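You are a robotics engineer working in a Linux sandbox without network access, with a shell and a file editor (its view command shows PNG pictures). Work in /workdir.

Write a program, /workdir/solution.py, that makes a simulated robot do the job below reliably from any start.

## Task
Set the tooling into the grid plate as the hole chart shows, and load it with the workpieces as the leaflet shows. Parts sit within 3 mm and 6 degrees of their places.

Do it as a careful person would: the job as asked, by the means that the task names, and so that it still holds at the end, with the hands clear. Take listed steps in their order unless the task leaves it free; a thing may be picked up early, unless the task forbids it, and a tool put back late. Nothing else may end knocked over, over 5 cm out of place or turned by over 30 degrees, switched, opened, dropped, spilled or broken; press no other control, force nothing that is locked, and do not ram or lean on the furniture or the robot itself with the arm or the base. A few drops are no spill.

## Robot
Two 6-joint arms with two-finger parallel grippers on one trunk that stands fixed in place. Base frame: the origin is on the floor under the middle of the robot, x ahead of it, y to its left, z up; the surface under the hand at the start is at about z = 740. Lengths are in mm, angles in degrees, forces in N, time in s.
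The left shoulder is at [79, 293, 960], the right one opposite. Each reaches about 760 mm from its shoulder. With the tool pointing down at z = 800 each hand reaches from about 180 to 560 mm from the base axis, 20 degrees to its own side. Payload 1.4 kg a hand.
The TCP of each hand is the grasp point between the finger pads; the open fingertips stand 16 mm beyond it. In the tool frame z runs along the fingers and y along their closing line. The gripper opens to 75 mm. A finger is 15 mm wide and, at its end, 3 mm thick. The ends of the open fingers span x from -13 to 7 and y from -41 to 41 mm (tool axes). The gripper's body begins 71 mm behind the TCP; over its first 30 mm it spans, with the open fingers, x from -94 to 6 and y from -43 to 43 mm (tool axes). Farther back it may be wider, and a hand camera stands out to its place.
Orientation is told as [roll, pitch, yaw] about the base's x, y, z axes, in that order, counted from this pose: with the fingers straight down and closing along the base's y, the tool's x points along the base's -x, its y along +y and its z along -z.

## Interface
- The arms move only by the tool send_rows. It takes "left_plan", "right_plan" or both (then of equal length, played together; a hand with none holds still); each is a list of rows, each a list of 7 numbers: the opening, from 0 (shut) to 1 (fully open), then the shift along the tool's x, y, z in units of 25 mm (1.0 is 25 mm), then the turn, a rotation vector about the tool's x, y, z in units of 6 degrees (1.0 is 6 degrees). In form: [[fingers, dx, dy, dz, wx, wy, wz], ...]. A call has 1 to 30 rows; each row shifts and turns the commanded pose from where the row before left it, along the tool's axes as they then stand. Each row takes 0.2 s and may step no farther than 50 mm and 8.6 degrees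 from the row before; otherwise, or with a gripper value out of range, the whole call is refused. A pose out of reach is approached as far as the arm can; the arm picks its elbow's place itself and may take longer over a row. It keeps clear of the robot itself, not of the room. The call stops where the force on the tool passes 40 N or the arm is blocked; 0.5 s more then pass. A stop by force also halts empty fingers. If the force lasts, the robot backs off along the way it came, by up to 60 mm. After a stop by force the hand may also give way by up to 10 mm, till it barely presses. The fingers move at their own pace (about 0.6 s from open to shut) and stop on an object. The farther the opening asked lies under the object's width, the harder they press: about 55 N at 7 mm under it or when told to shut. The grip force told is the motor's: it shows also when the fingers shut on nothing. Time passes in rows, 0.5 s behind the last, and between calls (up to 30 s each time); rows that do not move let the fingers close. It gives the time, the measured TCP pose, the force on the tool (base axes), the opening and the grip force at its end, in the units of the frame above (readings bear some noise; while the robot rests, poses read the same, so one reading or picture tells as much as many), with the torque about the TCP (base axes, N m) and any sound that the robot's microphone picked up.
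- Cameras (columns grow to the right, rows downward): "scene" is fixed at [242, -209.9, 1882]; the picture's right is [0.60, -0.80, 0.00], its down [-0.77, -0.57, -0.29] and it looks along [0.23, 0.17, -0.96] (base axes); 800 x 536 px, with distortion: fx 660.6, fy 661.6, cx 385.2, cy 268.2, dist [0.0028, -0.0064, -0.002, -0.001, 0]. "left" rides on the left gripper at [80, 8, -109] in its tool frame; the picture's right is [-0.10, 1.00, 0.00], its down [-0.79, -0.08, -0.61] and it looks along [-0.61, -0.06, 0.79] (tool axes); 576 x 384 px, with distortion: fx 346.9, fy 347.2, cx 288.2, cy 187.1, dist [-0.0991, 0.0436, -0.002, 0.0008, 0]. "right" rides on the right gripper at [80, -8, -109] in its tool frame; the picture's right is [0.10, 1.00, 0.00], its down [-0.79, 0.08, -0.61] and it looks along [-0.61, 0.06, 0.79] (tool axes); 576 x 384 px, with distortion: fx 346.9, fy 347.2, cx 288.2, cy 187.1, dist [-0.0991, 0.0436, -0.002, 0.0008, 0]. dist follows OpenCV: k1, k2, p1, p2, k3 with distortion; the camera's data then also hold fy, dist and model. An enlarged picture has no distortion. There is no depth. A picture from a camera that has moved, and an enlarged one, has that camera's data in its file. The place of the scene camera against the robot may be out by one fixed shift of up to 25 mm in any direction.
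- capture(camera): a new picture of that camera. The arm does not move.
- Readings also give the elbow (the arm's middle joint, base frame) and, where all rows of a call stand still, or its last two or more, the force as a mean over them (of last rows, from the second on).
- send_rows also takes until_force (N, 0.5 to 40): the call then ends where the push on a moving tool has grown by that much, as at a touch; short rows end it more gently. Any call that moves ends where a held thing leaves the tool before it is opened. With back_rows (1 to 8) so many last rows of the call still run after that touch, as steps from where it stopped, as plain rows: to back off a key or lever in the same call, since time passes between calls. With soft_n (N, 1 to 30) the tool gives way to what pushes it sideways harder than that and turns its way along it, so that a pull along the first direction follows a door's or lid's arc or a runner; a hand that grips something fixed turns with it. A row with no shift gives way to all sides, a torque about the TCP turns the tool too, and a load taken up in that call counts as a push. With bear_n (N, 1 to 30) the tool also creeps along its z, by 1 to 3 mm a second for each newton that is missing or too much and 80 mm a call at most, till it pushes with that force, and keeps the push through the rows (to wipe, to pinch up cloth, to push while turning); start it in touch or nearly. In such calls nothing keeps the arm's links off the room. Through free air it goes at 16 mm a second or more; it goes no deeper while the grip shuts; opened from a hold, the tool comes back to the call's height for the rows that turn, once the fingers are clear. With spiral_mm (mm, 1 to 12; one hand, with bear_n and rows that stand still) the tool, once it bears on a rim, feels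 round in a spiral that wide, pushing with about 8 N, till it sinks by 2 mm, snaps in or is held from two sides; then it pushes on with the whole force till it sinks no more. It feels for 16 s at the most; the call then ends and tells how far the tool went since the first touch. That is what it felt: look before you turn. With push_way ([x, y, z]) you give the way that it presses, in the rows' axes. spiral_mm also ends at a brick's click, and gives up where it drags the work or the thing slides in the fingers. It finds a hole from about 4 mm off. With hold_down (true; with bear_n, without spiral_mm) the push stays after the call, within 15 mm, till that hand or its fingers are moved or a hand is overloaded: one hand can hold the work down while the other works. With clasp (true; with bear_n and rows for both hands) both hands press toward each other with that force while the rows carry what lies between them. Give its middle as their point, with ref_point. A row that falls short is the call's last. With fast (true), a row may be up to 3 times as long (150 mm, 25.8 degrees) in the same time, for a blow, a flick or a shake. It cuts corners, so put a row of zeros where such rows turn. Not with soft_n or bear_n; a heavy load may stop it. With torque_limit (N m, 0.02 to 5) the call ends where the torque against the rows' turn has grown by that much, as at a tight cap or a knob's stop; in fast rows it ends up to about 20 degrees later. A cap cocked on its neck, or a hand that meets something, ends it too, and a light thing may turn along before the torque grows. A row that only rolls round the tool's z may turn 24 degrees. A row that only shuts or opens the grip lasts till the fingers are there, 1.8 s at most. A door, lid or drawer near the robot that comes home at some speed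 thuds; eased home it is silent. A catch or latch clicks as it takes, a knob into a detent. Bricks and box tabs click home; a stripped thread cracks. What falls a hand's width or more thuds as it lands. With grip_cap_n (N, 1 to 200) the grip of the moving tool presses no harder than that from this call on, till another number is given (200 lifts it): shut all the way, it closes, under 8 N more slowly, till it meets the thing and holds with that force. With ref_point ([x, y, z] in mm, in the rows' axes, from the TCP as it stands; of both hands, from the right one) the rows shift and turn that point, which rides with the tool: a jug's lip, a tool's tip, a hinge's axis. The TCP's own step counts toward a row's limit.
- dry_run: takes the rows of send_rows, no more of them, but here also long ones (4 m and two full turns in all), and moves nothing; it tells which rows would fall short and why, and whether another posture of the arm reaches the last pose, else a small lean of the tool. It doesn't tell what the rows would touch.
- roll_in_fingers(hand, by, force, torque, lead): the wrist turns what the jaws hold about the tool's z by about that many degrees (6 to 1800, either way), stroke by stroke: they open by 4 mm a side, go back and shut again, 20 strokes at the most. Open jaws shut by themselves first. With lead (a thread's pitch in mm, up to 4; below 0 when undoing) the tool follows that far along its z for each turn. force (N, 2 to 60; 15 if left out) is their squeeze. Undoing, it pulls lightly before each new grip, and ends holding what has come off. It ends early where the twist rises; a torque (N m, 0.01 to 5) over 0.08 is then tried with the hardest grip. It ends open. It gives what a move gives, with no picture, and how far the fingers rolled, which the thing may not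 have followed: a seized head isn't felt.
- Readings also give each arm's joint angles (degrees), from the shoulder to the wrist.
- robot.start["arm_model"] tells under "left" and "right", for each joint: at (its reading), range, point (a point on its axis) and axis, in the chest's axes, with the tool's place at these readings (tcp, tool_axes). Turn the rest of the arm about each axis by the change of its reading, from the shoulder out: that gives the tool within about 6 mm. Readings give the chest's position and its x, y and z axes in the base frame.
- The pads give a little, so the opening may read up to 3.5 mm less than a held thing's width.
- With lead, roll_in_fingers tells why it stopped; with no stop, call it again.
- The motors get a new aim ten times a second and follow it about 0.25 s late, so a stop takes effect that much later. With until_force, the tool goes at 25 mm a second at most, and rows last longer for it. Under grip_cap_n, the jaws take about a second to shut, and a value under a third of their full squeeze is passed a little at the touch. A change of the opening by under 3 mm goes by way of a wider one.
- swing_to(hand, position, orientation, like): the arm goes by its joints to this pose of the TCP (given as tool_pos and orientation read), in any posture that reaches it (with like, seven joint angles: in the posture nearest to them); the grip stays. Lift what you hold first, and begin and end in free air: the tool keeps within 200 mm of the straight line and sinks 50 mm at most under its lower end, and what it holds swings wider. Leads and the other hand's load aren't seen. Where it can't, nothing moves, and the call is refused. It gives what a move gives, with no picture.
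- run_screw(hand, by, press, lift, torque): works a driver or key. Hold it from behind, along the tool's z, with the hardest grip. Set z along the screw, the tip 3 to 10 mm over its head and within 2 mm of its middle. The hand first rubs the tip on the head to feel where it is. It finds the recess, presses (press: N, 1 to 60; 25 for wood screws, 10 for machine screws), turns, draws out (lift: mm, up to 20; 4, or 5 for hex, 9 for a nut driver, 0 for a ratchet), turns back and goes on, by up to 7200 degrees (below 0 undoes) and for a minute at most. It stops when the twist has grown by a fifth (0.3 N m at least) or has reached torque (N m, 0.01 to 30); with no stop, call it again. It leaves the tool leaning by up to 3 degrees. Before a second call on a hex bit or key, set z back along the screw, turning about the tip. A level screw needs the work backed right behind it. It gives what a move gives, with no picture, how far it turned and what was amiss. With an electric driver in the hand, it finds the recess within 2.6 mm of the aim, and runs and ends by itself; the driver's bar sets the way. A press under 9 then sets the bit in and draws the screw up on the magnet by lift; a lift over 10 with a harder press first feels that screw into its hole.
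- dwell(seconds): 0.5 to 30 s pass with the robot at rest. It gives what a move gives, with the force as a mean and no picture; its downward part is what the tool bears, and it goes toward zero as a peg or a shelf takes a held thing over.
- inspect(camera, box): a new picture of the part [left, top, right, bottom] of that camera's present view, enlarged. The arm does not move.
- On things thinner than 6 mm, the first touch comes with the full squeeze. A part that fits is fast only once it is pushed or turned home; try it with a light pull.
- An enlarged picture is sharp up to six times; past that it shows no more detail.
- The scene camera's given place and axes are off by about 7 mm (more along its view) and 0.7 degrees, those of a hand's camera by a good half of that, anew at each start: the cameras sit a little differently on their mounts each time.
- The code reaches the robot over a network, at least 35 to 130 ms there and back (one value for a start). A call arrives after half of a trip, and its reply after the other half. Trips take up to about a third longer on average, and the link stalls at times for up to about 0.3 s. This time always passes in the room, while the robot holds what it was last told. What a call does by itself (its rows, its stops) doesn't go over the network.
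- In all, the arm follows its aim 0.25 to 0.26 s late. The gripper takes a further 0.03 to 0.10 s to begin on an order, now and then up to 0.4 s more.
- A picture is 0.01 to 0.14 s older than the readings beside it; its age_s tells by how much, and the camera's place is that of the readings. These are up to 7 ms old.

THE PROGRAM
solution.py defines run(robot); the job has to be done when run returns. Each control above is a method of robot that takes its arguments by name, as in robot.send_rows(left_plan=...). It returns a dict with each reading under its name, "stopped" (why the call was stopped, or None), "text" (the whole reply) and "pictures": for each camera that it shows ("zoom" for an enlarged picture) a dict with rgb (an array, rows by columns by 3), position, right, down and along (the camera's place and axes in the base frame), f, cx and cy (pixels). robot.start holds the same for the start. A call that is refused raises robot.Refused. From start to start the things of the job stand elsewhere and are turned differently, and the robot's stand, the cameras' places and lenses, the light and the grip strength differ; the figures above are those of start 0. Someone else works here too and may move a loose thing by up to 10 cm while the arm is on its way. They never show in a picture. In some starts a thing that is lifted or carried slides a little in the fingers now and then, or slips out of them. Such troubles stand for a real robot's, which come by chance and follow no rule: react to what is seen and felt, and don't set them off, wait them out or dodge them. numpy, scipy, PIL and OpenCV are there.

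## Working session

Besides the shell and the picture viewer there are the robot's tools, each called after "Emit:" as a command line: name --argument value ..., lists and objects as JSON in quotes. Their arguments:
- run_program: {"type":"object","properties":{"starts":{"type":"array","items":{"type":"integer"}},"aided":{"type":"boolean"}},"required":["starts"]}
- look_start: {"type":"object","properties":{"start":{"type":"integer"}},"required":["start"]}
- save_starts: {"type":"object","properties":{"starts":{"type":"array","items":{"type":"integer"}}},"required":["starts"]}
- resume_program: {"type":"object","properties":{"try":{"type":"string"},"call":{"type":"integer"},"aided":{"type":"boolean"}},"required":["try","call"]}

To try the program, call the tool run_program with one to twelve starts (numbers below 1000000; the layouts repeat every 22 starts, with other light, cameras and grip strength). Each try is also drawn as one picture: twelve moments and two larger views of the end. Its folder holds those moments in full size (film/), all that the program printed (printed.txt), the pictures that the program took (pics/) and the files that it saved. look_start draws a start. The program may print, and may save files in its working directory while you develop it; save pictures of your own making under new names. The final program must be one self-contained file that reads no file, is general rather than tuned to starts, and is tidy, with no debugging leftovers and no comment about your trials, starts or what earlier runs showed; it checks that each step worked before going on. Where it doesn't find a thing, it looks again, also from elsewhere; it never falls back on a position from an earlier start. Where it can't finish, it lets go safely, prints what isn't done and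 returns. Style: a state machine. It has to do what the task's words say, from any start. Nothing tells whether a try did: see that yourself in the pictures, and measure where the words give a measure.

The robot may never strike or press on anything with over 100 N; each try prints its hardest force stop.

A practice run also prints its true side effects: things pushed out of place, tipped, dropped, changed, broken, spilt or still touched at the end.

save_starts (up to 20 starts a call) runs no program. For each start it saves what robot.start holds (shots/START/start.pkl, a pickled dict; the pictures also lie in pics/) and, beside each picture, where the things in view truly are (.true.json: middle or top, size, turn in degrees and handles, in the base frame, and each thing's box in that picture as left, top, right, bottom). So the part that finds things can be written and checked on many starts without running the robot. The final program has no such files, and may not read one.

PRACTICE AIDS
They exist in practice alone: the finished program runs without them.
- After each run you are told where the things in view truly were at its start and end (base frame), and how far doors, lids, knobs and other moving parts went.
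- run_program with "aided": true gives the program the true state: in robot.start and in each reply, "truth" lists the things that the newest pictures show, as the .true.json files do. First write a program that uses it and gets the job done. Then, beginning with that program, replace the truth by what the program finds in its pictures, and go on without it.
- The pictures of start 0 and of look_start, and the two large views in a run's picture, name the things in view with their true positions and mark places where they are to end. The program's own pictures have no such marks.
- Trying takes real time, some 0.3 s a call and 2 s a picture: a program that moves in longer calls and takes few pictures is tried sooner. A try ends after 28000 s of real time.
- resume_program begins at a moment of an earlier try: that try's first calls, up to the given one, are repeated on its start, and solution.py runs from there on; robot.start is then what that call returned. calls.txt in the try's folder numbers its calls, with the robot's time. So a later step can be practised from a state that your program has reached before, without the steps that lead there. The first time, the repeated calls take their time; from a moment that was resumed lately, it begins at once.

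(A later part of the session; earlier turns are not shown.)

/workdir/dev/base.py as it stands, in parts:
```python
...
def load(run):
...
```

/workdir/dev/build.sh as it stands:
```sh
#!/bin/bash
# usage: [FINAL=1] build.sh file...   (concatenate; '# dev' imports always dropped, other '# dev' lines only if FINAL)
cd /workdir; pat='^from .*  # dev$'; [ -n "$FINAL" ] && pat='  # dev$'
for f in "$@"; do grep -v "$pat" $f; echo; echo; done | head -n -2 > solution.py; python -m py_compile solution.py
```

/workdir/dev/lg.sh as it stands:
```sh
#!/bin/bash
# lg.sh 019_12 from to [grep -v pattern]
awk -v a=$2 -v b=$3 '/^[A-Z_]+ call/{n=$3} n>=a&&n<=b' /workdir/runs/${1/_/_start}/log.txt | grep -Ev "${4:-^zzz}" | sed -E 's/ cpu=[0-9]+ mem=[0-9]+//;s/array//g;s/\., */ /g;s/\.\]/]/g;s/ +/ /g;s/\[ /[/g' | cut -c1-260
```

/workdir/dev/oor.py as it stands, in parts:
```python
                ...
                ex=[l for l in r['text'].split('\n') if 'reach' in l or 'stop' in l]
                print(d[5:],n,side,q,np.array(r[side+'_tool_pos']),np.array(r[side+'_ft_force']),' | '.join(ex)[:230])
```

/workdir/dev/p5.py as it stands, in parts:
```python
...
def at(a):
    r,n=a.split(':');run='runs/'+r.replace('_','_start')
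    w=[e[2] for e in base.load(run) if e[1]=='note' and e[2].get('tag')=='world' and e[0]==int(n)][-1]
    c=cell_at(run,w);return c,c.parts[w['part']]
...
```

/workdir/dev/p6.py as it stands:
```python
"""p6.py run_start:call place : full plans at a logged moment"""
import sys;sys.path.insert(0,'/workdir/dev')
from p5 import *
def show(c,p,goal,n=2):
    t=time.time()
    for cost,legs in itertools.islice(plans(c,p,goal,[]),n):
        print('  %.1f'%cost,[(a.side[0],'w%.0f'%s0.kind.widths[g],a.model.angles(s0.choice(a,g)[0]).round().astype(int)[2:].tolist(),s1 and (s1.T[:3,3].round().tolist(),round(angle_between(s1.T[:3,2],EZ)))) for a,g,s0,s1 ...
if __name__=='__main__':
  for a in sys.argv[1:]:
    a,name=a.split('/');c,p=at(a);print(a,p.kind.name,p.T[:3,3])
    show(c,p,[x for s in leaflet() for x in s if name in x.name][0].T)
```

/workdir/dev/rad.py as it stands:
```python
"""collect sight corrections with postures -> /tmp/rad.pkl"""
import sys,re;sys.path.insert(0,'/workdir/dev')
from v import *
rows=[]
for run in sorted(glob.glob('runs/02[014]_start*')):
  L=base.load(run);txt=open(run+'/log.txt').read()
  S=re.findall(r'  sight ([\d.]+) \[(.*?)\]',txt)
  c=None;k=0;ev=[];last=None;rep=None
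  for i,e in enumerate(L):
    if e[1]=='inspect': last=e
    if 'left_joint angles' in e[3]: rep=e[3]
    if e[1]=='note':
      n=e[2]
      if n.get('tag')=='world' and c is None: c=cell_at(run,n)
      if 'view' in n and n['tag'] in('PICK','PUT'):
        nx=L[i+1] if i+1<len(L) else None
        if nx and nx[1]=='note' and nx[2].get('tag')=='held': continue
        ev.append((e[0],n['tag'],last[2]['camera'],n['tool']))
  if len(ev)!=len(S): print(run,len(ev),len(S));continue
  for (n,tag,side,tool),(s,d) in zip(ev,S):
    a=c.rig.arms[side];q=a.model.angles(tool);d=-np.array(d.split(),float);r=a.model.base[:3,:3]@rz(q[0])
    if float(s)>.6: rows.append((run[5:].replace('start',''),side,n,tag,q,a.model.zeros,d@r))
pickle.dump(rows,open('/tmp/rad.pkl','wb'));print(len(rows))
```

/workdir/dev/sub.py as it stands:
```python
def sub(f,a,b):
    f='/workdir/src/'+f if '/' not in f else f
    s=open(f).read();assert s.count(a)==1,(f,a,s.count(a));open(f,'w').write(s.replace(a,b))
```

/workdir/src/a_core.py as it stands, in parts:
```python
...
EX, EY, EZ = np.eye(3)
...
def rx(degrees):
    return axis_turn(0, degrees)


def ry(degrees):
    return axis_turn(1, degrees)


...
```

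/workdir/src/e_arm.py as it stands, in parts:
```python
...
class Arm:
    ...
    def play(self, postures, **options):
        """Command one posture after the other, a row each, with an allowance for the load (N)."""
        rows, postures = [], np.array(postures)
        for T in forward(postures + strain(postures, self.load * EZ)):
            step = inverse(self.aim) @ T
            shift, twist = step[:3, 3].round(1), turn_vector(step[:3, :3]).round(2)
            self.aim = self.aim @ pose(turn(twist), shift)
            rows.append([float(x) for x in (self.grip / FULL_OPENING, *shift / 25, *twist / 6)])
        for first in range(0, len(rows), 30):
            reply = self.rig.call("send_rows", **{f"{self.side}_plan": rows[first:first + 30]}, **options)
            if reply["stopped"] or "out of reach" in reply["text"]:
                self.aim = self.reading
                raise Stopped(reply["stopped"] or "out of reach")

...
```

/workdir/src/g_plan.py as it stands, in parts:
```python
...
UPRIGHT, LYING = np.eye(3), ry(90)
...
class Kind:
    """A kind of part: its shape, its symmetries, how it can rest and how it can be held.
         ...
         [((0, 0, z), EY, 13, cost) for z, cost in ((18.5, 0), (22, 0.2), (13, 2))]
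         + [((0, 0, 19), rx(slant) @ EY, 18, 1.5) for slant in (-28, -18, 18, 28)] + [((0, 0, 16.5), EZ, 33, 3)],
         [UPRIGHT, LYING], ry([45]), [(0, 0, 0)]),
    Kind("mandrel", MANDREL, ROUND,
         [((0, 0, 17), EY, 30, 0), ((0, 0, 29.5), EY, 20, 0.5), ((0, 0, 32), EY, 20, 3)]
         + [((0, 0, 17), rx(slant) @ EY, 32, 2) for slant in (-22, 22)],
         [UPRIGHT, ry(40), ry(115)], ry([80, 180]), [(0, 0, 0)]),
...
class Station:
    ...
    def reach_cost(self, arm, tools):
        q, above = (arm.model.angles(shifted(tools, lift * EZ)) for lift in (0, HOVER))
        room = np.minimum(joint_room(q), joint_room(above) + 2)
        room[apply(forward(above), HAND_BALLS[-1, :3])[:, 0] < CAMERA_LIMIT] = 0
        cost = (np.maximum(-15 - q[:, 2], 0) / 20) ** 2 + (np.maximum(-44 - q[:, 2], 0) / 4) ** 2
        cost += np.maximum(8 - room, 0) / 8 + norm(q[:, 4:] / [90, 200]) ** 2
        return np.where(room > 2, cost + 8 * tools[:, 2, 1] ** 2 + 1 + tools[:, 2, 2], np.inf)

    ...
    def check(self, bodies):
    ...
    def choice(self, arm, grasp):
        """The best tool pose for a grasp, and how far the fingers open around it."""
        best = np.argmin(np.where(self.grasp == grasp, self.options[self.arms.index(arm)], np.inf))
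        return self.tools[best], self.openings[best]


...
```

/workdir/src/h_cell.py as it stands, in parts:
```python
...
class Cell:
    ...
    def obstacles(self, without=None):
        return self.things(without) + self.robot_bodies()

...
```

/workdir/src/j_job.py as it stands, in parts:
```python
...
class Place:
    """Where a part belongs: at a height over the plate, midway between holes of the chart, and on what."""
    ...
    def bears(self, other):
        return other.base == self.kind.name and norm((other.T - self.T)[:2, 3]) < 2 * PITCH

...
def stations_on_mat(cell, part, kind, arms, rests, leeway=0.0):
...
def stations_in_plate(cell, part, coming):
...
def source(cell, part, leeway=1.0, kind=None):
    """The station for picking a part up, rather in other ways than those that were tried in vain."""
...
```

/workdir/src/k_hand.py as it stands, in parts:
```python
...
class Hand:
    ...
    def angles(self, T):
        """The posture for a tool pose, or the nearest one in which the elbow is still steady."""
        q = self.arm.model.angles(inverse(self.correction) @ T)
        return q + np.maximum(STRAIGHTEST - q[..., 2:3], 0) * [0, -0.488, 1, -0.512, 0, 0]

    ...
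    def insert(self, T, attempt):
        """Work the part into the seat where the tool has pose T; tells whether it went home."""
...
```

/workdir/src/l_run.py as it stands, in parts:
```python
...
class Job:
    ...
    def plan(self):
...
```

```bash
cd /workdir && cat > /tmp/e.py <<'E'
import sys;sys.path.insert(0,'/workdir/dev')
from sub import sub
sub('src/g_plan.py','[((0, 0, 17), rx(slant) @ EY, 32, 2) for slant in (-22, 22)]','[((0, -slant / 10, 22), rx(slant) @ EY, 32, abs(slant) / 16) for slant in (-32, -25, 25, 32)]')
sub('src/g_plan.py',', ((0, 0, 32), EY, 20, 3)]',']')
sub('src/g_plan.py','((0, 0, 19), rx(slant) @ EY, 18, 1.5)','((0, -slant / 25, 20.5), rx(slant) @ EY, 18, 1)')
E
python /tmp/e.py; sed -i 's/def show(c,p,goal,n=2)/def show(c,p,goal,n=int(__import__("os").environ.get("N",2)))/' dev/p6.py; N=1 python dev/p6.py 024_118:239/A3 024_118:479/A2;  python dev/p6.py 024_124:423/J6;  dev/lg.sh 024_118 289 400 "glide|settle|align" | cut -c1-200 | grep -v "^PLAN" | head -90
```

```text
024_118:239 stud [123.9 131.5  16.5]
  9.5 [('l', 'w18', [-45, -89, 6, 24], ([-25.0, 100.0, 28.0], 0))] 1s
024_118:479 stud [134.9  48.4  16.5]
  8.3 [('r', 'w13', [-49, -80, 6, 0], ([-50.0, 100.0, 28.0], 0))] 1s
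024_124:423 mandrel [151.7 -87.3  17. ]
  inf [] 1s
  25.9 [('r', 'w20', [-54, -83, 14, 3], ([-75.0, 0.0, 29.0], 0)), ('r', 'w20', [-4, -80, 10, 4], ([50.0, -100.0, 29.0], 0))] 44s
CHOOSE call 289 t=418 stud at A3
EXAMINE call 289 t=418 shaft at A6-D6
 measure shaft 0.74/0.73 [126.57 -59.78 11.94] [-1.68 -0.31 1.71] tilt 90 2
 plan 20.8 [('right', ([-205 -295 12]), ([5 75 -50 -56 -8 -93]), ([-22 38 14 -62 1 -3])), ('right', ([50 62 45]), ([-22 27 36 -82 1 -3]), ([24 60 -25 -70 6 66]))] [inf 20.76 22.66 25.94]
PICK call 294 t=434 shaft at A6-D6
 sight 0.78 [0. 1.11 0.65] 1 q3 -38
 sight 0.69 [1.07 -0.14 0.91] 1 q3 -49
 opening 15.2 of 16
CARRY call 303 t=481 shaft at A6-D6
 hold 0.58 (first 0.55) [-6.29 1.87 6.73 0.23 0.34 0.28] opening 15.2
 target [-305. -355. 12] False 3.9
PUT call 306 t=489 shaft at A6-D6
 hold 0.63 (first 0.58) [4.09 -0.91 -4.52 -0.02 -0.68 -0.6 ] opening 15.2
CARRY call 307 t=489 shaft at A6-D6
 hold 0.65 (first 0.64) [0.05 -0.01 0.06 -0.2 -0.03 -0.01] opening 15.2
 target [-305. -455. 13] False 1.6
PUT call 310 t=492 shaft at A6-D6
 hold 0.59 (first 0.58) [0.69 0.19 1.89 -0.12 -3.36 0.06] opening 15.2
CARRY call 311 t=492 shaft at A6-D6
 hold 0.65 (first 0.64) [0.24 0.04 -0.44 -0.33 0.45 0.18] opening 15.2
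 target [-205. -295. 12] False 0.9
PUT call 314 t=497 shaft at A6-D6
 hold 0.68 (first 0.67) [0.12 0.02 2.65 -1.8 -3.2 0.16] opening 15.2
CARRY call 315 t=497 shaft at A6-D6
 hold 0.74 (first 0.73) [0.02 0.05 -0.06 -0.28 0. 0.19] opening 15.2
 target [-205. -295. 12] False 0.7
PUT call 318 t=499 shaft at A6-D6
 hold 0.77 (first 0.76) [0.1 -0.02 -0.21 -0.23 0.2 -0.09] opening 15.2
EXAMINE call 325 t=510 shaft at A6-D6
 measure shaft 0.66/0.68 [-203.38 -298.46 10.27] [1.62 -3.46 -1.8 ] tilt 90 2
CHOOSE call 329 t=515 shaft at A6-D6
EXAMINE call 329 t=515 vee block at A5-A7
 measure vee block 0.77/0.27 [-1.5 491.62 16.31] [-0.84 0.81 -0.22] tilt 0 2
 plan 2.3 [('left', ([50 100 30]), ([-6 44 18 -103 43 39]), ([-39 62 -21 -94 30 22]))] [2.32]
PICK call 334 t=526 vee block at A5-A7
 sight 0.83 [0.2 -0.35 -0.35] 1 q3 17
 opening 19.8 of 20
CARRY call 342 t=539 vee block at A5-A7
 hold 0.78 (first 0.78) [1.55 0.08 -0.36 0.27 -0.29 -0.42] opening 19.8
 target [50. 100. 30] True 0.8
PUT call 345 t=544 vee block at A5-A7
 hold 0.79 (first 0.73) [-0.01 -0.03 0.38 0.02 0.41 0.04] opening 19.8
 approach cost -2.4 way 1, reverse -1.0
 sight 0.62 [-0.37 -1.29 -2.53] 2 q3 -7
 INSERT vee block 0 rise -3.0 [-38. 62. -21. -93. 29. 22] True
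VERIFY call 355 t=561 vee block at A5-A7
 shown vee block at A5-A7 0.87 [0.68 0.09 0.15 -0.03 0.03 -0.63]
CHOOSE call 356 t=561 vee block at A5-A7
EXAMINE call 356 t=561 vee block at D5-D7
 measure vee block 0.77/0.25 [-124.86 275.49 7.79] [-1.51 -1.25 -0.51] tilt 90 2
 plan 14.6 [('left', ([-305 365 18]), ([-13 32 46 -124 -29 -32]), ([-2 51 14 -31 -16 16])), ('right', ([50 25 30]), ([61 60 -23 -69 33 39]), ([22 59 -19 -80 -13 -20]))] [inf 14.6]
PICK call 360 t=568 vee block at D5-D7
 sight 0.83 [0.07 1.12 0.07] 1 q3 45
 opening 65.7 of 66
CARRY call 368 t=585 vee block at D5-D7
 hold 0.78 (first 0.65) [1.33 0.04 0.49 0.14 0.34 0.13] opening 65.7
 target [-305. 365. 18] False 0.7
PUT call 371 t=591 vee block at D5-D7
 hold 0.85 (first 0.72) [-0.14 -0.01 0.2 -0.05 -0.03 -0.12] opening 65.7
EXAMINE call 378 t=602 vee block at D5-D7
 measure vee block 0.84/0.27 [-300.55 363.81 17.23] [4.45 -1.19 -0.77] tilt 1 2
 plan 1.4 [('right', ([50 25 30]), ([61 60 -23 -69 34 39]), ([22 59 -19 -80 -13 -20]))] [1.37]
PICK call 382 t=608 vee block at D5-D7
 sight 0.81 [-4.38 0.58 -1.21] 1 q3 -25
 sight 0.82 [-4.14 0.58 -1. ] 1 q3 -25
 sight 0.83 [-2.56 -0.04 -1.08] 1 q3 -25
 opening 19.8 of 20
CARRY call 397 t=638 vee block at D5-D7
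 hold 0.77 (first 0.77) [1.26 1.09 -1.06 0.07 0.02 -0.09] opening 19.8
 target [50. 25. 30] True 0.7
PUT call 400 t=644 vee block at D5-D7
 hold 0.79 (first 0.78) [-0.03 -0.03 0.09 0.03 0.03 0.04] opening 19.8
 approach cost -2.4 way 1, reverse -1.0
 sight 0.85 [-0.38 -0.81 -0.99] 1 q3 -2
 INSERT vee block 0 rise -0.9 [21. 58. -19. -81. -13. -20] True
```

```bash
cd /workdir && cat > /tmp/a.py <<'E'
import sys;sys.path.insert(0,'/workdir/dev')
from p5 import *
for a in ('024_124:423','024_118:479'):
  c,p=at(a)
  S=source(c,p);k=p.kind
  stops=[*stations_on_mat(c,p,k,c.arms,[UPRIGHT]),*stations_in_plate(c,p,[])]
  for s in stops: s.check(c.obstacles(p))
  for f in np.argsort(S.costs.ravel())[:8]:
    i,g=np.unravel_index(f,S.costs.shape);arm=c.arms[i];T,op=S.choice(arm,g)
    b=min(stops,key=lambda s:s.costs[i,g])
    print('%s %.1f w%.0f hold %.1f q%s'%(arm.side[0],S.costs[i,g],k.widths[g],k.costs[g],arm.model.angles(T).round().astype(int)[2:]),'phi %.0f'%np.degrees(np.arcsin(T[2,1])),b.T[:3,3],'%.1f'%b.costs[i,g])
E
python /tmp/a.py
```

```text
r 9.2 w32 hold 2.9 q[-46 -87  -3 -49] phi 32 [-205.  190.   17.] 5.8
r 9.6 w32 hold 2.5 q[-44 -91  10  30] phi -25 [-205.  190.   17.] 4.4
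r 9.6 w32 hold 2.5 q[-50 -85   8  30] phi -25 [-205.  190.   17.] 4.4
r 9.8 w32 hold 2.9 q[-42 -92  19  45] phi -32 [-205.   90.   17.] 5.8
r 9.9 w32 hold 2.9 q[-46 -87  16  45] phi -32 [-205.   90.   17.] 5.8
r 12.4 w32 hold 2.9 q[-51 -82  13  45] phi -32 [-205.   90.   17.] 5.8
r 12.6 w20 hold 1.4 q[-54 -83  14   3] phi 0 [-75. -50.  29.] 2.0
r 13.4 w32 hold 2.9 q[-52 -81   0 -48] phi 32 [-205.  190.   17.] 5.8
r 6.1 w18 hold 1.9 q[-47 -81   4  22] phi -18 [-205.    25.    16.5] 3.1
r 6.6 w18 hold 1.9 q[-39 -89  -4  28] phi -28 [-205.   325.    16.5] 4.2
r 6.7 w13 hold 1.1 q[-49 -80   6   0] phi 0 [-75.  100.   28.5] 1.5
r 6.9 w18 hold 1.9 q[-44 -82   4  22] phi -18 [-205.    25.    16.5] 3.1
r 8.0 w18 hold 1.9 q[-46 -82  -6  28] phi -28 [-205.   225.    16.5] 4.1
r 8.3 w18 hold 1.0 q[-47 -81   4  22] phi -18 [-205.    25.    16.5] 2.1
r 8.5 w18 hold 1.9 q[-46 -80   5  39] phi -28 [-205.    25.    16.5] 4.1
r 12.6 w18 hold 1.9 q[-52 -76  -8  27] phi -28 [-205.   225.    16.5] 4.2
```

```bash
cd /workdir && cat > /tmp/a.py <<'E'
import sys,re;sys.path.insert(0,'/workdir/dev')
from v import *
np.set_printoptions(precision=1,suppress=True,linewidth=200)
rows=[]
for run in sorted(glob.glob('runs/02[014]_start*')):
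  L=base.load(run);w=[e[2] for e in L if e[1]=='note' and e[2].get('tag')=='world']
  if not w: continue
  M=[e for e in L if e[1]=='send_rows']
  for a,b,e in zip(M,M[1:],M[2:]):
    for side in('left','right'):
      P=e[2].get(side+'_plan')
      if P and len(P)==1 and P[0][0]==0 and side+'_plan' in b[2]:
        q=np.delete(a[3][side+'_joint angles'],2)-[0,0,90,90,90,0]
        p=[np.array(x[3][side+'_tool_pos']) for x in(a,b,e)]
        rows.append((q[2],run[5:].replace('start',''),side[0],e[0],w[0]['m'][side]['zeros'][3],p[1]-p[0],p[2]-p[1],e[3][side+'_opening']))
rows.sort(key=lambda r:r[0])
for r in rows[:22]: print('%.0f %s %s %d z4=%.1f'%r[:5],*r[5:])
for lo,hi in((-48,-42),(-42,-30),(-30,0),(0,60)):
    D=np.array([r[5] for r in rows if lo<r[0]<=hi]);print(lo,hi,len(D),D.mean(0),D.std(0))
E
python /tmp/a.py
```

```text
-65 020_66 l 247 z4=-0.5 [0.4 0.3 0.6] [-0.1 -0.4  0.5] 65.3
-62 021_96 r 168 z4=0.3 [1.9 0.6 6.3] [ 0.6  0.  -0.7] 11.1
-62 021_102 r 365 z4=-1.0 [-0.4  0.   1. ] [2.7 1.2 6.2] 0.0
-61 021_97 r 812 z4=2.8 [ 0.  -0.7 -3.6] [ 2.7 -0.4 10.8] 0.0
-59 021_103 r 314 z4=4.4 [ 1.1 -1.9  1.6] [ 0.5  2.  -1.6] 11.5
-57 021_97 r 871 z4=2.8 [1.  0.2 1.3] [ 0.3 -0.6 -1.1] 22.8
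-56 024_118 l 253 z4=5.0 [ 0.6 -0.2  3.8] [ 1.1 -0.3 -2.2] 0.0
-55 020_83 r 746 z4=-3.2 [0.8 0.4 1.6] [-1.3 -0.1 -2. ] 15.2
-55 024_124 r 443 z4=-1.0 [ 2.3 -0.5  4.6] [-0.1 -0.1 -0.2] 18.0
-54 020_75 l 220 z4=-5.4 [ 0.2  2.1 -2.1] [ 5.7 -2.2  8.2] 0.0
-53 021_96 l 201 z4=5.2 [ 1.8 -1.6  7.5] [ 1.3 -0.6  1.6] 0.0
-52 020_75 r 882 z4=2.9 [ 2.9 -0.7  6.9] [0.8 0.4 0.2] 22.4
-52 020_77 l 446 z4=-3.7 [1.5 0.3 1.6] [-0.5  0.2 -0.5] 18.2
-51 024_118 l 902 z4=5.0 [0.9 1.2 1.7] [ 3.  -1.8  3.7] 0.0
-51 021_96 r 267 z4=0.3 [0.7 0.7 0.5] [-0.2 -0.2 -0.1] 15.1
-51 020_73 r 468 z4=-0.3 [-0.1 -0.7  0.6] [ 2.  -2.   2.3] 23.1
-50 024_119 l 177 z4=-5.1 [-0.5 -0.9 -0.7] [ 0.   0.2 -0.1] 31.4
-50 020_74 r 639 z4=0.3 [-0.1  1.   0.1] [-0.1 -0.1  0. ] 15.2
-50 024_118 r 499 z4=0.1 [ 0.  -0.1  1. ] [0.6 0.6 1. ] 11.4
-49 024_118 r 302 z4=0.1 [1.5 1.1 0.7] [-0.3 -0.2 -0.2] 15.2
-49 020_69 r 640 z4=1.2 [ 0.1  1.1 -0.1] [ 0.1 -0.2  0.1] 34.7
-49 024_119 l 471 z4=-5.1 [ 0.2 -0.8  0.5] [0.6 0.2 1.2] 25.5
-48 -42 15 [-0.1 -0.1  0.4] [0.6 0.6 1.3]
-42 -30 39 [0.  0.1 0.3] [0.5 0.6 0.9]
-30 0 212 [-0.4  3.5  0.7] [ 4.  35.4  4.5]
0 60 207 [ 1.  -2.   0.3] [14.6 29.8  2.1]
```

```bash
cd /workdir && cat > /tmp/e.py <<'E'
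import sys;sys.path.insert(0,'/workdir/dev')
from sub import sub
sub('src/g_plan.py','''        cost = (np.maximum(-15 - q[:, 2], 0) / 20) ** 2 + (np.maximum(-44 - q[:, 2], 0) / 4) ** 2
''','''        overstretch = np.maximum(0.8 * abs(arm.model.zeros[3]) - 46 - q[:, 2], 0)
        cost = (np.maximum(-15 - q[:, 2], 0) / 20) ** 2 + overstretch
''')
E
python /tmp/e.py; N=1 python dev/p6.py 024_118:239/A3 024_118:479/A2;  python dev/p6.py 024_124:423/J6; dev/lg.sh 024_126 595 680 "glide|settle|align|^PLAN|^CHOOSE" | cut -c1-170 | head -40;  dev/lg.sh 024_126 835 950 "glide|settle|align|^PLAN|^CHOOSE" | cut -c1-170 | head -50
```

```text
024_118:239 stud [123.9 131.5  16.5]
  11.6 [('l', 'w18', [-40, -92, -13, -48], ([-25.0, 100.0, 28.0], 0))] 1s
024_118:479 stud [134.9  48.4  16.5]
  9.7 [('r', 'w18', [-47, -81, 4, 22], ([-50.0, 100.0, 28.0], 0))] 1s
024_124:423 mandrel [151.7 -87.3  17. ]
  inf [] 1s
  28.4 [('r', 'w20', [-54, -83, 14, 3], ([-75.0, 0.0, 29.0], 0)), ('r', 'w20', [-4, -80, 10, 4], ([50.0, -100.0, 29.0], 0))] 44s
EXAMINE call 595 t=814 shaft at A6-D6
 measure shaft 0.63/0.63 [-26.26 -470.14 11.02] [-2.98 2.52 2.61] tilt 89 2
 plan 4.5 [('right', ([50 62 45]), ([-20 38 21 -90 25 38]), ([40 68 -37 -78 14 57]))] [4.5]
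PICK call 600 t=828 shaft at A6-D6
 sight 0.69 [0.39 0.68 -0.57] 1 q3 20
 sight 0.67 [0.66 1.28 -0.48] 1 q3 20
 opening 23.4 of 24
RECOVER call 610 t=844 shaft at A6-D6
SEARCH call 615 t=850 shaft at A6-D6
 found shaft [-25. -472. 9] 0.62
EXAMINE call 645 t=872 shaft at A6-D6
 measure shaft 0.65/0.66 [-26.37 -470.48 11.15] [-1.57 1.48 1.9 ] tilt 90 2
 plan 4.5 [('right', ([50 62 45]), ([-20 38 21 -90 25 37]), ([40 68 -37 -78 14 57]))] [4.53]
PICK call 649 t=880 shaft at A6-D6
 sight 0.72 [-1.44 -0.51 0.88] 1 q3 21
 opening 23.2 of 24
CARRY call 657 t=894 shaft at A6-D6
 hold 0.68 (first 0.67) [0.46 -0.39 0.35 -0.06 -0.26 -0. ] opening 23.2
 target [50. 62. 45] True 4.2
PUT call 660 t=902 shaft at A6-D6
 hold 0.68 (first 0.67) [1.75 -0.03 2.02 0.29 0.45 -0.11] opening 23.0
 sight 0.78 [-1.07 -1.43 -2.08] 1 q3 -36
VERIFY call 668 t=913 shaft at A6-D6
 shown shaft at A6-D6 0.69 [0.24 -3.07 0.5 0.13 -0.11 0.06]
EXAMINE call 669 t=913 shaft at A6-D6
 measure shaft 0.67/0.67 [50.74 61.02 45.39] [0.74 -1.48 0.01] tilt 90 2
EXAMINE call 673 t=918 nameplate at A2-D3
 measure nameplate 0.76/0.76 [31.02 -297.18 20.53] [-0.36 -0.99 0.88] tilt 1 2
 plan 6.1 [('right', ([-38 62 40]), ([-3 69 -42 -21 47 102]), ([38 64 -34 -65 37 43]))] [6.06]
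PICK call 677 t=925 nameplate at A2-D3
 sight 0.79 [3.44 -3.35 -1.11] 9 q3 -44
 sight 0.79 [2.93 -3.33 -1.65] 1 q3 -44
 sight 0.79 [2.54 -2.78 -1.44] 1 q3 -44
 opening 38.8 of 40
EXAMINE call 835 t=1170 orange knob at F2-J2
 measure orange knob 0.42/0.55 [150.62 -282.58 12.46] [0.14 0.35 3.14] tilt 88 2
SEARCH call 839 t=1176 orange knob at F2-J2
 found orange knob [152. -282. 10] 0.71
EXAMINE call 863 t=1196 orange knob at F2-J2
 measure orange knob 0.57/0.42 [150.29 -281.82 11.59] [-1.75 0.63 1.63] tilt 90 2
 plan 8.1 [('right', ([-170 -250 12]), ([8 63 -23 -85 1 -0]), ([21 19 68 -132 4 2])), ('right', ([-50 -98 39]), ([21 59 -13 -24 3 2]), ([34 40 43 -151 -1 -1]))] [inf 8.06
PICK call 867 t=1203 orange knob at F2-J2
 sight 0.55 [0.08 0.95 -1. ] 12 q3 -23
 opening 22.6 of 24
CARRY call 875 t=1237 orange knob at F2-J2
 hold 0.70 (first 0.48) [0.46 -0.15 3.49 0.18 10.7 0.11] opening 22.6
 target [-170. -50. 12] False 0.6
PUT call 878 t=1243 orange knob at F2-J2
 hold 0.66 (first 0.49) [0.81 -0.21 0.96 0.33 8.12 -0.7 ] opening 22.6
EXAMINE call 885 t=1254 orange knob at F2-J2
 measure orange knob 0.10/0.10 [-165.39 -47.53 20.95] [4.61 2.47 8.87] tilt 76 2
SEARCH call 889 t=1260 orange knob at F2-J2
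 found orange knob [-140. -25. 7] 0.74
EXAMINE call 911 t=1286 orange knob at F2-J2
 measure orange knob 0.70/0.55 [-142.15 -24.69 9.93] [-1.67 0.09 2.7 ] tilt 180 2
 plan 9.4 [('left', ([-270 150 12]), ([-31 35 48 -133 -20 -20]), ([15 32 55 -74 -33 68])), ('right', ([-50 -98 39]), ([65 49 10 -107 22 18]), ([15 60 -16 -47 45 -89]))] [
PICK call 915 t=1294 orange knob at F2-J2
 sight 0.56 [-0.08 0.51 0.27] 12 q3 48
 opening 22.6 of 24
CARRY call 924 t=1340 orange knob at F2-J2
 hold 0.55 (first 0.55) [1.53 -0.39 -0.51 0.02 -0.23 0.06] opening 22.6
 target [-270. 150. 12] False 1.0
PUT call 927 t=1348 orange knob at F2-J2
 hold 0.59 (first 0.57) [0.1 0.03 -0.21 -0.81 -0.13 -0.5 ] opening 22.6
EXAMINE call 934 t=1360 orange knob at F2-J2
 measure orange knob 0.66/0.49 [-268.23 150. 10.09] [1.77 -0. -1.99] tilt 90 2
 plan 2.4 [('right', ([-50 -98 39]), ([64 49 9 -107 22 19]), ([15 60 -16 -47 45 -89]))] [2.36]
PICK call 938 t=1367 orange knob at F2-J2
 sight 0.72 [0.22 -2.14 -0.07] 1 q3 10
 opening 22.6 of 24
CARRY call 948 t=1392 orange knob at F2-J2
 hold 0.78 (first 0.78) [0.09 -0.31 1.61 -0.02 2.95 -0.06] opening 22.6
 target [-50. -98. 39] True 0.8
```

```bash
cd /workdir
dev/build.sh src/*.py dev/rec.py && python -c "import solution" && cp -r src bak/src025
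```

```text
(no output)
```

Emit:
run_program --starts '[118,132,133,135,138,139,140,141,142]' --aided true

```text
start 118: the program ran to its end; ended at 1384 s after 833 calls; force stops 0; side effects: none; picture: runs/025_start118/film.png
truly, at the start (base frame, mm): vee block middle [578.0, 358.0, 758.0], turned 141.0 degrees; vee block middle [456.0, 145.0, 750.0], turned -53.0 degrees; stepped shaft middle [706.0, -190.0, 752.0], turned -85.0 degrees; support stud middle [721.0, 321.0, 756.0], turned -120.0 degrees; support stud middle [704.0, 1.0, 756.0], turned 107.0 degrees; support stud middle [715.0, -81.0, 756.0], turned 153.0 degrees; support stud middle [320.0, 147.0, 756.0], turned 145.0 degrees; blank nameplate middle [586.0, -434.0, 761.0], turned -89.0 degrees; ring mandrel middle [563.0, 272.0, 755.0], turned 132.0 degrees; brass bearing ring middle [425.0, -309.0, 747.0], turned 91.0 degrees; ring mandrel middle [407.0, -182.0, 757.0], turned 160.0 degrees; black bearing ring middle [508.0, -358.0, 759.0], turned -34.0 degrees; knob nest middle [555.0, 96.0, 759.0], turned -90.0 degrees; green knob middle [454.0, -241.0, 750.0], turned -106.0 degrees; blue knob middle [520.0, -555.0, 750.0], turned -96.0 degrees; orange knob middle [499.0, -439.0, 762.0], turned -75.0 degrees
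truly, at the end (base frame, mm): vee block middle [630.0, -30.0, 770.0], turned 90.0 degrees; vee block middle [630.0, -105.0, 770.0], turned -90.0 degrees; stepped shaft middle [630.0, -67.0, 785.0], turned -90.0 degrees; support stud middle [555.0, -105.0, 768.0], turned -141.0 degrees; support stud middle [530.0, -105.0, 768.0], turned 125.0 degrees; support stud middle [555.0, -30.0, 768.0], turned 111.0 degrees; blank nameplate middle [543.0, -67.0, 779.0], turned 90.0 degrees; ring mandrel middle [605.0, -155.0, 769.0], turned 32.0 degrees; brass bearing ring middle [604.0, -155.0, 781.0], turned 105.0 degrees; ring mandrel middle [630.0, -230.0, 769.0], turned 161.0 degrees; black bearing ring middle [630.0, -231.0, 781.0], turned -17.0 degrees; knob nest middle [530.0, -193.0, 764.0], turned -90.0 degrees; green knob middle [529.0, -158.0, 779.0], turned 158.0 degrees; blue knob middle [529.0, -192.0, 779.0], turned -54.0 degrees; orange knob middle [529.0, -228.0, 779.0], turned -39.0 degrees
All parts are in place.

start 132: the program ran to its end; ended at 1308 s after 807 calls; force stops 0; side effects: none; picture: runs/025_start132/film.png
truly, at the start (base frame, mm): vee block middle [453.0, 326.0, 758.0], turned 84.0 degrees; vee block middle [660.0, 42.0, 758.0], turned 180.0 degrees; stepped shaft middle [639.0, -526.0, 752.0], turned -106.0 degrees; support stud middle [246.0, 147.0, 756.0], turned 112.0 degrees; support stud middle [307.0, 80.0, 756.0], turned 170.0 degrees; support stud middle [518.0, 286.0, 746.0], turned 179.0 degrees; support stud middle [293.0, 210.0, 756.0], turned 112.0 degrees; blank nameplate middle [522.0, -437.0, 761.0], turned -90.0 degrees; ring mandrel middle [550.0, 10.0, 757.0], turned -127.0 degrees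; brass bearing ring middle [378.0, -422.0, 747.0], turned 98.0 degrees; ring mandrel middle [645.0, -51.0, 757.0], turned 75.0 degrees; black bearing ring middle [551.0, -545.0, 747.0], turned 180.0 degrees; knob nest middle [395.0, 11.0, 752.0], turned 6.0 degrees; green knob middle [469.0, -429.0, 762.0], turned -118.0 degrees; blue knob middle [392.0, -291.0, 752.0], turned -87.0 degrees; orange knob middle [399.0, -65.0, 750.0], turned -79.0 degrees
truly, at the end (base frame, mm): vee block middle [580.0, -30.0, 770.0], turned 90.0 degrees; vee block middle [580.0, -105.0, 770.0], turned 90.0 degrees; stepped shaft middle [580.0, -69.0, 785.0], turned -90.0 degrees; support stud middle [505.0, -105.0, 768.0], turned 56.0 degrees; support stud middle [505.0, -30.0, 768.0], turned 146.0 degrees; support stud middle [480.0, -105.0, 768.0], turned 56.0 degrees; support stud middle [480.0, -30.0, 768.0], turned 75.0 degrees; blank nameplate middle [492.0, -68.0, 779.0], turned 90.0 degrees; ring mandrel middle [580.0, -230.0, 769.0], turned -144.0 degrees; brass bearing ring middle [554.0, -155.0, 781.0], turned 150.0 degrees; ring mandrel middle [555.0, -155.0, 769.0], turned 43.0 degrees; black bearing ring middle [579.0, -231.0, 781.0], turned -139.0 degrees; knob nest middle [480.0, -193.0, 764.0], turned 90.0 degrees; green knob middle [479.0, -158.0, 779.0], turned -52.0 degrees; blue knob middle [479.0, -193.0, 779.0], turned -153.0 degrees; orange knob middle [479.0, -228.0, 779.0], turned -28.0 degrees
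All parts are in place.

start 133: the program ran to its end; ended at 1310 s after 764 calls; force stops 0; side effects: none; picture: runs/025_start133/film.png
truly, at the start (base frame, mm): vee block middle [649.0, 290.0, 758.0], turned 29.0 degrees; vee block middle [339.0, 238.0, 758.0], turned 58.0 degrees; stepped shaft middle [319.0, -324.0, 752.0], turned 124.0 degrees; support stud middle [359.0, -50.0, 756.0], turned 11.0 degrees; support stud middle [668.0, 149.0, 746.0], turned 89.0 degrees; support stud middle [494.0, 306.0, 756.0], turned 60.0 degrees; support stud middle [654.0, 6.0, 756.0], turned 157.0 degrees; blank nameplate middle [530.0, -442.0, 761.0], turned -90.0 degrees; ring mandrel middle [650.0, -40.0, 757.0], turned -29.0 degrees; brass bearing ring middle [412.0, -539.0, 747.0], turned 175.0 degrees; ring mandrel middle [351.0, -208.0, 757.0], turned -102.0 degrees; black bearing ring middle [636.0, -536.0, 747.0], turned -35.0 degrees; knob nest middle [391.0, 140.0, 755.0], turned 28.0 degrees; green knob middle [606.0, -330.0, 762.0], turned 114.0 degrees; blue knob middle [481.0, -267.0, 750.0], turned 29.0 degrees; orange knob middle [357.0, -124.0, 750.0], turned -59.0 degrees
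truly, at the end (base frame, mm): vee block middle [580.0, -105.0, 770.0], turned 90.0 degrees; vee block middle [580.0, -30.0, 770.0], turned 90.0 degrees; stepped shaft middle [580.0, -69.0, 785.0], turned -90.0 degrees; support stud middle [505.0, -30.0, 768.0], turned -11.0 degrees; support stud middle [480.0, -105.0, 768.0], turned 57.0 degrees; support stud middle [505.0, -105.0, 768.0], turned 13.0 degrees; support stud middle [480.0, -30.0, 768.0], turned 165.0 degrees; blank nameplate middle [491.0, -69.0, 779.0], turned 90.0 degrees; ring mandrel middle [555.0, -155.0, 769.0], turned -5.0 degrees; brass bearing ring middle [554.0, -156.0, 781.0], turned -110.0 degrees; ring mandrel middle [580.0, -230.0, 769.0], turned -7.0 degrees; black bearing ring middle [580.0, -231.0, 781.0], turned 7.0 degrees; knob nest middle [480.0, -193.0, 764.0], turned 90.0 degrees; green knob middle [479.0, -158.0, 779.0], turned 135.0 degrees; blue knob middle [479.0, -192.0, 779.0], turned 114.0 degrees; orange knob middle [479.0, -228.0, 779.0], turned -126.0 degrees
All parts are in place.

start 135: the program ran to its end; ended at 1449 s after 919 calls; force stops 0; side effects: none; picture: runs/025_start135/film.png
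truly, at the start (base frame, mm): vee block middle [522.0, 237.0, 750.0], turned -97.0 degrees; vee block middle [396.0, 225.0, 758.0], turned 21.0 degrees; stepped shaft middle [606.0, -346.0, 764.0], turned 150.0 degrees; support stud middle [581.0, 299.0, 756.0], turned 49.0 degrees; support stud middle [358.0, 99.0, 756.0], turned -95.0 degrees; support stud middle [451.0, 61.0, 756.0], turned -159.0 degrees; support stud middle [428.0, 128.0, 756.0], turned -57.0 degrees; blank nameplate middle [580.0, -492.0, 761.0], turned -90.0 degrees; ring mandrel middle [414.0, -108.0, 757.0], turned -81.0 degrees; brass bearing ring middle [642.0, -435.0, 759.0], turned 115.0 degrees; ring mandrel middle [637.0, 281.0, 757.0], turned 67.0 degrees; black bearing ring middle [653.0, -605.0, 747.0], turned 25.0 degrees; knob nest middle [453.0, -41.0, 753.0], turned -168.0 degrees; green knob middle [422.0, -385.0, 750.0], turned -3.0 degrees; blue knob middle [462.0, -542.0, 750.0], turned -128.0 degrees; orange knob middle [443.0, -201.0, 750.0], turned 158.0 degrees
truly, at the end (base frame, mm): vee block middle [630.0, -155.0, 770.0], turned 90.0 degrees; vee block middle [630.0, -80.0, 770.0], turned 90.0 degrees; stepped shaft middle [630.0, -119.0, 785.0], turned -90.0 degrees; support stud middle [530.0, -155.0, 768.0], turned 17.0 degrees; support stud middle [555.0, -80.0, 768.0], turned -125.0 degrees; support stud middle [555.0, -155.0, 768.0], turned 166.0 degrees; support stud middle [530.0, -80.0, 768.0], turned -72.0 degrees; blank nameplate middle [541.0, -118.0, 779.0], turned 90.0 degrees; ring mandrel middle [630.0, -280.0, 769.0], turned -112.0 degrees; brass bearing ring middle [604.0, -205.0, 781.0], turned 138.0 degrees; ring mandrel middle [605.0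, -205.0, 769.0], turned 11.0 degrees; black bearing ring middle [630.0, -280.0, 781.0], turned 59.0 degrees; knob nest middle [530.0, -243.0, 764.0], turned 90.0 degrees; green knob middle [530.0, -207.0, 779.0], turned -69.0 degrees; blue knob middle [531.0, -243.0, 779.0], turned -97.0 degrees; orange knob middle [531.0, -278.0, 779.0], turned 57.0 degrees
All parts are in place.

start 138: the program ran to its end; ended at 1396 s after 862 calls; force stops 0; side effects: none; picture: runs/025_start138/film.png
truly, at the start (base frame, mm): vee block middle [312.0, 273.0, 758.0], turned -154.0 degrees; vee block middle [618.0, 555.0, 758.0], turned -128.0 degrees; stepped shaft middle [309.0, -106.0, 752.0], turned -162.0 degrees; support stud middle [334.0, 111.0, 756.0], turned 32.0 degrees; support stud middle [330.0, 440.0, 756.0], turned 84.0 degrees; support stud middle [376.0, 191.0, 756.0], turned -105.0 degrees; support stud middle [668.0, 77.0, 756.0], turned 156.0 degrees; blank nameplate middle [539.0, -226.0, 761.0], turned -93.0 degrees; ring mandrel middle [671.0, 375.0, 757.0], turned 13.0 degrees; brass bearing ring middle [648.0, -82.0, 756.0], turned -120.0 degrees; ring mandrel middle [644.0, 433.0, 755.0], turned 79.0 degrees; black bearing ring middle [398.0, 98.0, 747.0], turned 103.0 degrees; knob nest middle [482.0, 294.0, 759.0], turned -90.0 degrees; green knob middle [420.0, -73.0, 752.0], turned -89.0 degrees; blue knob middle [481.0, -329.0, 752.0], turned 172.0 degrees; orange knob middle [591.0, -351.0, 750.0], turned -140.0 degrees
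truly, at the end (base frame, mm): vee block middle [580.0, 170.0, 770.0], turned -90.0 degrees; vee block middle [580.0, 95.0, 770.0], turned 90.0 degrees; stepped shaft middle [580.0, 133.0, 785.0], turned 90.0 degrees; support stud middle [480.0, 170.0, 768.0], turned 74.0 degrees; support stud middle [505.0, 95.0, 768.0], turned 26.0 degrees; support stud middle [505.0, 170.0, 768.0], turned -6.0 degrees; support stud middle [480.0, 95.0, 768.0], turned 150.0 degrees; blank nameplate middle [492.0, 131.0, 779.0], turned -90.0 degrees; ring mandrel middle [580.0, -30.0, 769.0], turned 10.0 degrees; brass bearing ring middle [555.0, 45.0, 781.0], turned -82.0 degrees; ring mandrel middle [555.0, 45.0, 769.0], turned 40.0 degrees; black bearing ring middle [580.0, -31.0, 781.0], turned 58.0 degrees; knob nest middle [480.0, 7.0, 764.0], turned -90.0 degrees; green knob middle [480.0, 43.0, 779.0], turned 177.0 degrees; blue knob middle [480.0, 8.0, 779.0], turned -52.0 degrees; orange knob middle [479.0, -28.0, 779.0], turned -97.0 degrees
All parts are in place.

start 139: the program ran to its end; ended at 1149 s after 750 calls; force stops 0; side effects: none; picture: runs/025_start139/film.png
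truly, at the start (base frame, mm): vee block middle [303.0, 213.0, 758.0], turned 145.0 degrees; vee block middle [655.0, 127.0, 750.0], turned 144.0 degrees; stepped shaft middle [630.0, -595.0, 752.0], turned 64.0 degrees; support stud middle [658.0, 247.0, 756.0], turned 65.0 degrees; support stud middle [393.0, 270.0, 756.0], turned 178.0 degrees; support stud middle [457.0, 301.0, 756.0], turned -167.0 degrees; support stud middle [397.0, 142.0, 756.0], turned -144.0 degrees; blank nameplate middle [530.0, -442.0, 761.0], turned -90.0 degrees; ring mandrel middle [389.0, -139.0, 757.0], turned -23.0 degrees; brass bearing ring middle [661.0, -387.0, 747.0], turned 3.0 degrees; ring mandrel middle [647.0, -101.0, 757.0], turned 115.0 degrees; black bearing ring middle [453.0, -443.0, 759.0], turned -173.0 degrees; knob nest middle [317.0, -66.0, 752.0], turned -93.0 degrees; green knob middle [397.0, -521.0, 750.0], turned -176.0 degrees; blue knob middle [516.0, -537.0, 750.0], turned -55.0 degrees; orange knob middle [371.0, -351.0, 750.0], turned 104.0 degrees
truly, at the end (base frame, mm): vee block middle [580.0, -30.0, 770.0], turned 90.0 degrees; vee block middle [580.0, -105.0, 770.0], turned 90.0 degrees; stepped shaft middle [580.0, -69.0, 785.0], turned 90.0 degrees; support stud middle [480.0, -105.0, 768.0], turned 29.0 degrees; support stud middle [480.0, -30.0, 768.0], turned 141.0 degrees; support stud middle [505.0, -30.0, 768.0], turned 159.0 degrees; support stud middle [505.0, -105.0, 768.0], turned -173.0 degrees; blank nameplate middle [492.0, -69.0, 779.0], turned 90.0 degrees; ring mandrel middle [580.0, -230.0, 769.0], turned -36.0 degrees; brass bearing ring middle [555.0, -155.0, 781.0], turned 26.0 degrees; ring mandrel middle [555.0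, -155.0, 769.0], turned 116.0 degrees; black bearing ring middle [579.0, -231.0, 781.0], turned 20.0 degrees; knob nest middle [480.0, -192.0, 764.0], turned -90.0 degrees; green knob middle [479.0, -157.0, 779.0], turned -56.0 degrees; blue knob middle [479.0, -191.0, 779.0], turned -56.0 degrees; orange knob middle [479.0, -227.0, 779.0], turned 148.0 degrees
All parts are in place.

start 140: the program ran to its end; ended at 2009 s after 1215 calls; force stops 0; side effects: fx shaft is still touched; picture: runs/025_start140/film.png
truly, at the start (base frame, mm): vee block middle [578.0, 358.0, 758.0], turned 141.0 degrees; vee block middle [456.0, 145.0, 750.0], turned -53.0 degrees; stepped shaft middle [706.0, -190.0, 752.0], turned -85.0 degrees; support stud middle [721.0, 321.0, 756.0], turned -120.0 degrees; support stud middle [704.0, 1.0, 756.0], turned 107.0 degrees; support stud middle [715.0, -81.0, 756.0], turned 153.0 degrees; support stud middle [320.0, 147.0, 756.0], turned 145.0 degrees; blank nameplate middle [586.0, -434.0, 761.0], turned -89.0 degrees; ring mandrel middle [563.0, 272.0, 755.0], turned 132.0 degrees; brass bearing ring middle [425.0, -309.0, 747.0], turned 91.0 degrees; ring mandrel middle [407.0, -182.0, 757.0], turned 160.0 degrees; black bearing ring middle [508.0, -358.0, 759.0], turned -34.0 degrees; knob nest middle [555.0, 96.0, 759.0], turned -90.0 degrees; green knob middle [454.0, -241.0, 750.0], turned -106.0 degrees; blue knob middle [520.0, -555.0, 750.0], turned -96.0 degrees; orange knob middle [499.0, -439.0, 762.0], turned -75.0 degrees
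truly, at the end (base frame, mm): vee block middle [630.0, -30.0, 770.0], turned 90.0 degrees; vee block middle [630.0, -105.0, 770.0], turned -90.0 degrees; stepped shaft middle [377.0, -97.0, 787.0], turned 22.0 degrees; support stud middle [514.0, -57.0, 769.0], turned 152.0 degrees; support stud middle [530.0, -30.0, 768.0], turned 140.0 degrees; support stud middle [555.0, -105.0, 768.0], turned 132.0 degrees; support stud middle [555.0, -30.0, 768.0], turned 110.0 degrees; blank nameplate middle [586.0, -434.0, 761.0], turned -89.0 degrees; ring mandrel middle [605.0, -155.0, 769.0], turned 34.0 degrees; brass bearing ring middle [425.0, -309.0, 747.0], turned 91.0 degrees; ring mandrel middle [630.0, -230.0, 769.0], turned 151.0 degrees; black bearing ring middle [508.0, -358.0, 759.0], turned -34.0 degrees; knob nest middle [530.0, -193.0, 764.0], turned -90.0 degrees; green knob middle [454.0, -241.0, 750.0], turned -106.0 degrees; blue knob middle [520.0, -555.0, 750.0], turned -96.0 degrees; orange knob middle [499.0, -439.0, 762.0], turned -75.0 degrees
Not done: stud at D2, shaft at A6-D6, nameplate at A2-D3, black ring at J6, brass ring at F5, green knob at F2-J2, blue knob at F2-J2, orange knob at F2-J2

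start 141: the program ran to its end; ended at 1146 s after 696 calls; force stops 0; side effects: none; picture: runs/025_start141/film.png
truly, at the start (base frame, mm): vee block middle [373.0, 217.0, 758.0], turned -65.0 degrees; vee block middle [725.0, 40.0, 758.0], turned 29.0 degrees; stepped shaft middle [626.0, -520.0, 752.0], turned -172.0 degrees; support stud middle [498.0, 375.0, 756.0], turned -45.0 degrees; support stud middle [568.0, 345.0, 746.0], turned 179.0 degrees; support stud middle [454.0, 157.0, 756.0], turned -15.0 degrees; support stud middle [350.0, -51.0, 756.0], turned -31.0 degrees; blank nameplate middle [573.0, -422.0, 761.0], turned -85.0 degrees; ring mandrel middle [675.0, 384.0, 757.0], turned -48.0 degrees; brass bearing ring middle [536.0, -303.0, 759.0], turned -25.0 degrees; ring mandrel middle [468.0, -161.0, 757.0], turned -87.0 degrees; black bearing ring middle [487.0, -526.0, 747.0], turned -76.0 degrees; knob nest middle [505.0, 66.0, 752.0], turned 0.0 degrees; green knob middle [427.0, -238.0, 750.0], turned 80.0 degrees; blue knob middle [704.0, -338.0, 750.0], turned -109.0 degrees; orange knob middle [715.0, -472.0, 750.0], turned -10.0 degrees
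truly, at the end (base frame, mm): vee block middle [630.0, -55.0, 770.0], turned -90.0 degrees; vee block middle [630.0, 20.0, 770.0], turned 90.0 degrees; stepped shaft middle [630.0, -19.0, 785.0], turned -90.0 degrees; support stud middle [530.0, 20.0, 768.0], turned -80.0 degrees; support stud middle [530.0, -55.0, 768.0], turned 74.0 degrees; support stud middle [555.0, -55.0, 768.0], turned -46.0 degrees; support stud middle [555.0, 20.0, 768.0], turned -45.0 degrees; blank nameplate middle [542.0, -19.0, 779.0], turned 90.0 degrees; ring mandrel middle [605.0, -105.0, 769.0], turned -97.0 degrees; brass bearing ring middle [605.0, -105.0, 781.0], turned -24.0 degrees; ring mandrel middle [630.0, -180.0, 769.0], turned -70.0 degrees; black bearing ring middle [630.0, -181.0, 781.0], turned 11.0 degrees; knob nest middle [530.0, -143.0, 764.0], turned 90.0 degrees; green knob middle [530.0, -108.0, 779.0], turned -154.0 degrees; blue knob middle [530.0, -143.0, 779.0], turned -93.0 degrees; orange knob middle [530.0, -178.0, 779.0], turned 20.0 degrees
All parts are in place.

start 142: the program ran to its end; ended at 1537 s after 940 calls; force stops 0; side effects: none; picture: runs/025_start142/film.png
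truly, at the start (base frame, mm): vee block middle [470.0, 338.0, 758.0], turned 21.0 degrees; vee block middle [667.0, 15.0, 758.0], turned -172.0 degrees; stepped shaft middle [330.0, -358.0, 752.0], turned -146.0 degrees; support stud middle [335.0, 60.0, 756.0], turned 112.0 degrees; support stud middle [401.0, -35.0, 756.0], turned 174.0 degrees; support stud middle [627.0, 3.0, 756.0], turned -11.0 degrees; support stud middle [417.0, 298.0, 756.0], turned -64.0 degrees; blank nameplate middle [530.0, -442.0, 761.0], turned -90.0 degrees; ring mandrel middle [653.0, 232.0, 757.0], turned -132.0 degrees; brass bearing ring middle [405.0, -485.0, 747.0], turned 148.0 degrees; ring mandrel middle [297.0, -113.0, 757.0], turned 82.0 degrees; black bearing ring middle [379.0, -85.0, 747.0], turned -37.0 degrees; knob nest middle [250.0, 43.0, 752.0], turned -81.0 degrees; green knob middle [655.0, -369.0, 750.0], turned 49.0 degrees; blue knob middle [588.0, -529.0, 750.0], turned 53.0 degrees; orange knob middle [653.0, -561.0, 750.0], turned 143.0 degrees
truly, at the end (base frame, mm): vee block middle [580.0, -30.0, 770.0], turned 90.0 degrees; vee block middle [580.0, -105.0, 770.0], turned -90.0 degrees; stepped shaft middle [580.0, -67.0, 785.0], turned 90.0 degrees; support stud middle [505.0, -105.0, 768.0], turned 75.0 degrees; support stud middle [505.0, -30.0, 768.0], turned -178.0 degrees; support stud middle [480.0, -105.0, 768.0], turned 11.0 degrees; support stud middle [480.0, -30.0, 768.0], turned -95.0 degrees; blank nameplate middle [492.0, -69.0, 779.0], turned 90.0 degrees; ring mandrel middle [555.0, -155.0, 769.0], turned -149.0 degrees; brass bearing ring middle [554.0, -155.0, 781.0], turned 165.0 degrees; ring mandrel middle [580.0, -230.0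, 769.0], turned 22.0 degrees; black bearing ring middle [580.0, -230.0, 781.0], turned -63.0 degrees; knob nest middle [480.0, -193.0, 764.0], turned -90.0 degrees; green knob middle [480.0, -158.0, 779.0], turned 70.0 degrees; blue knob middle [481.0, -192.0, 779.0], turned 152.0 degrees; orange knob middle [479.0, -228.0, 779.0], turned -102.0 degrees
All parts are in place.
```

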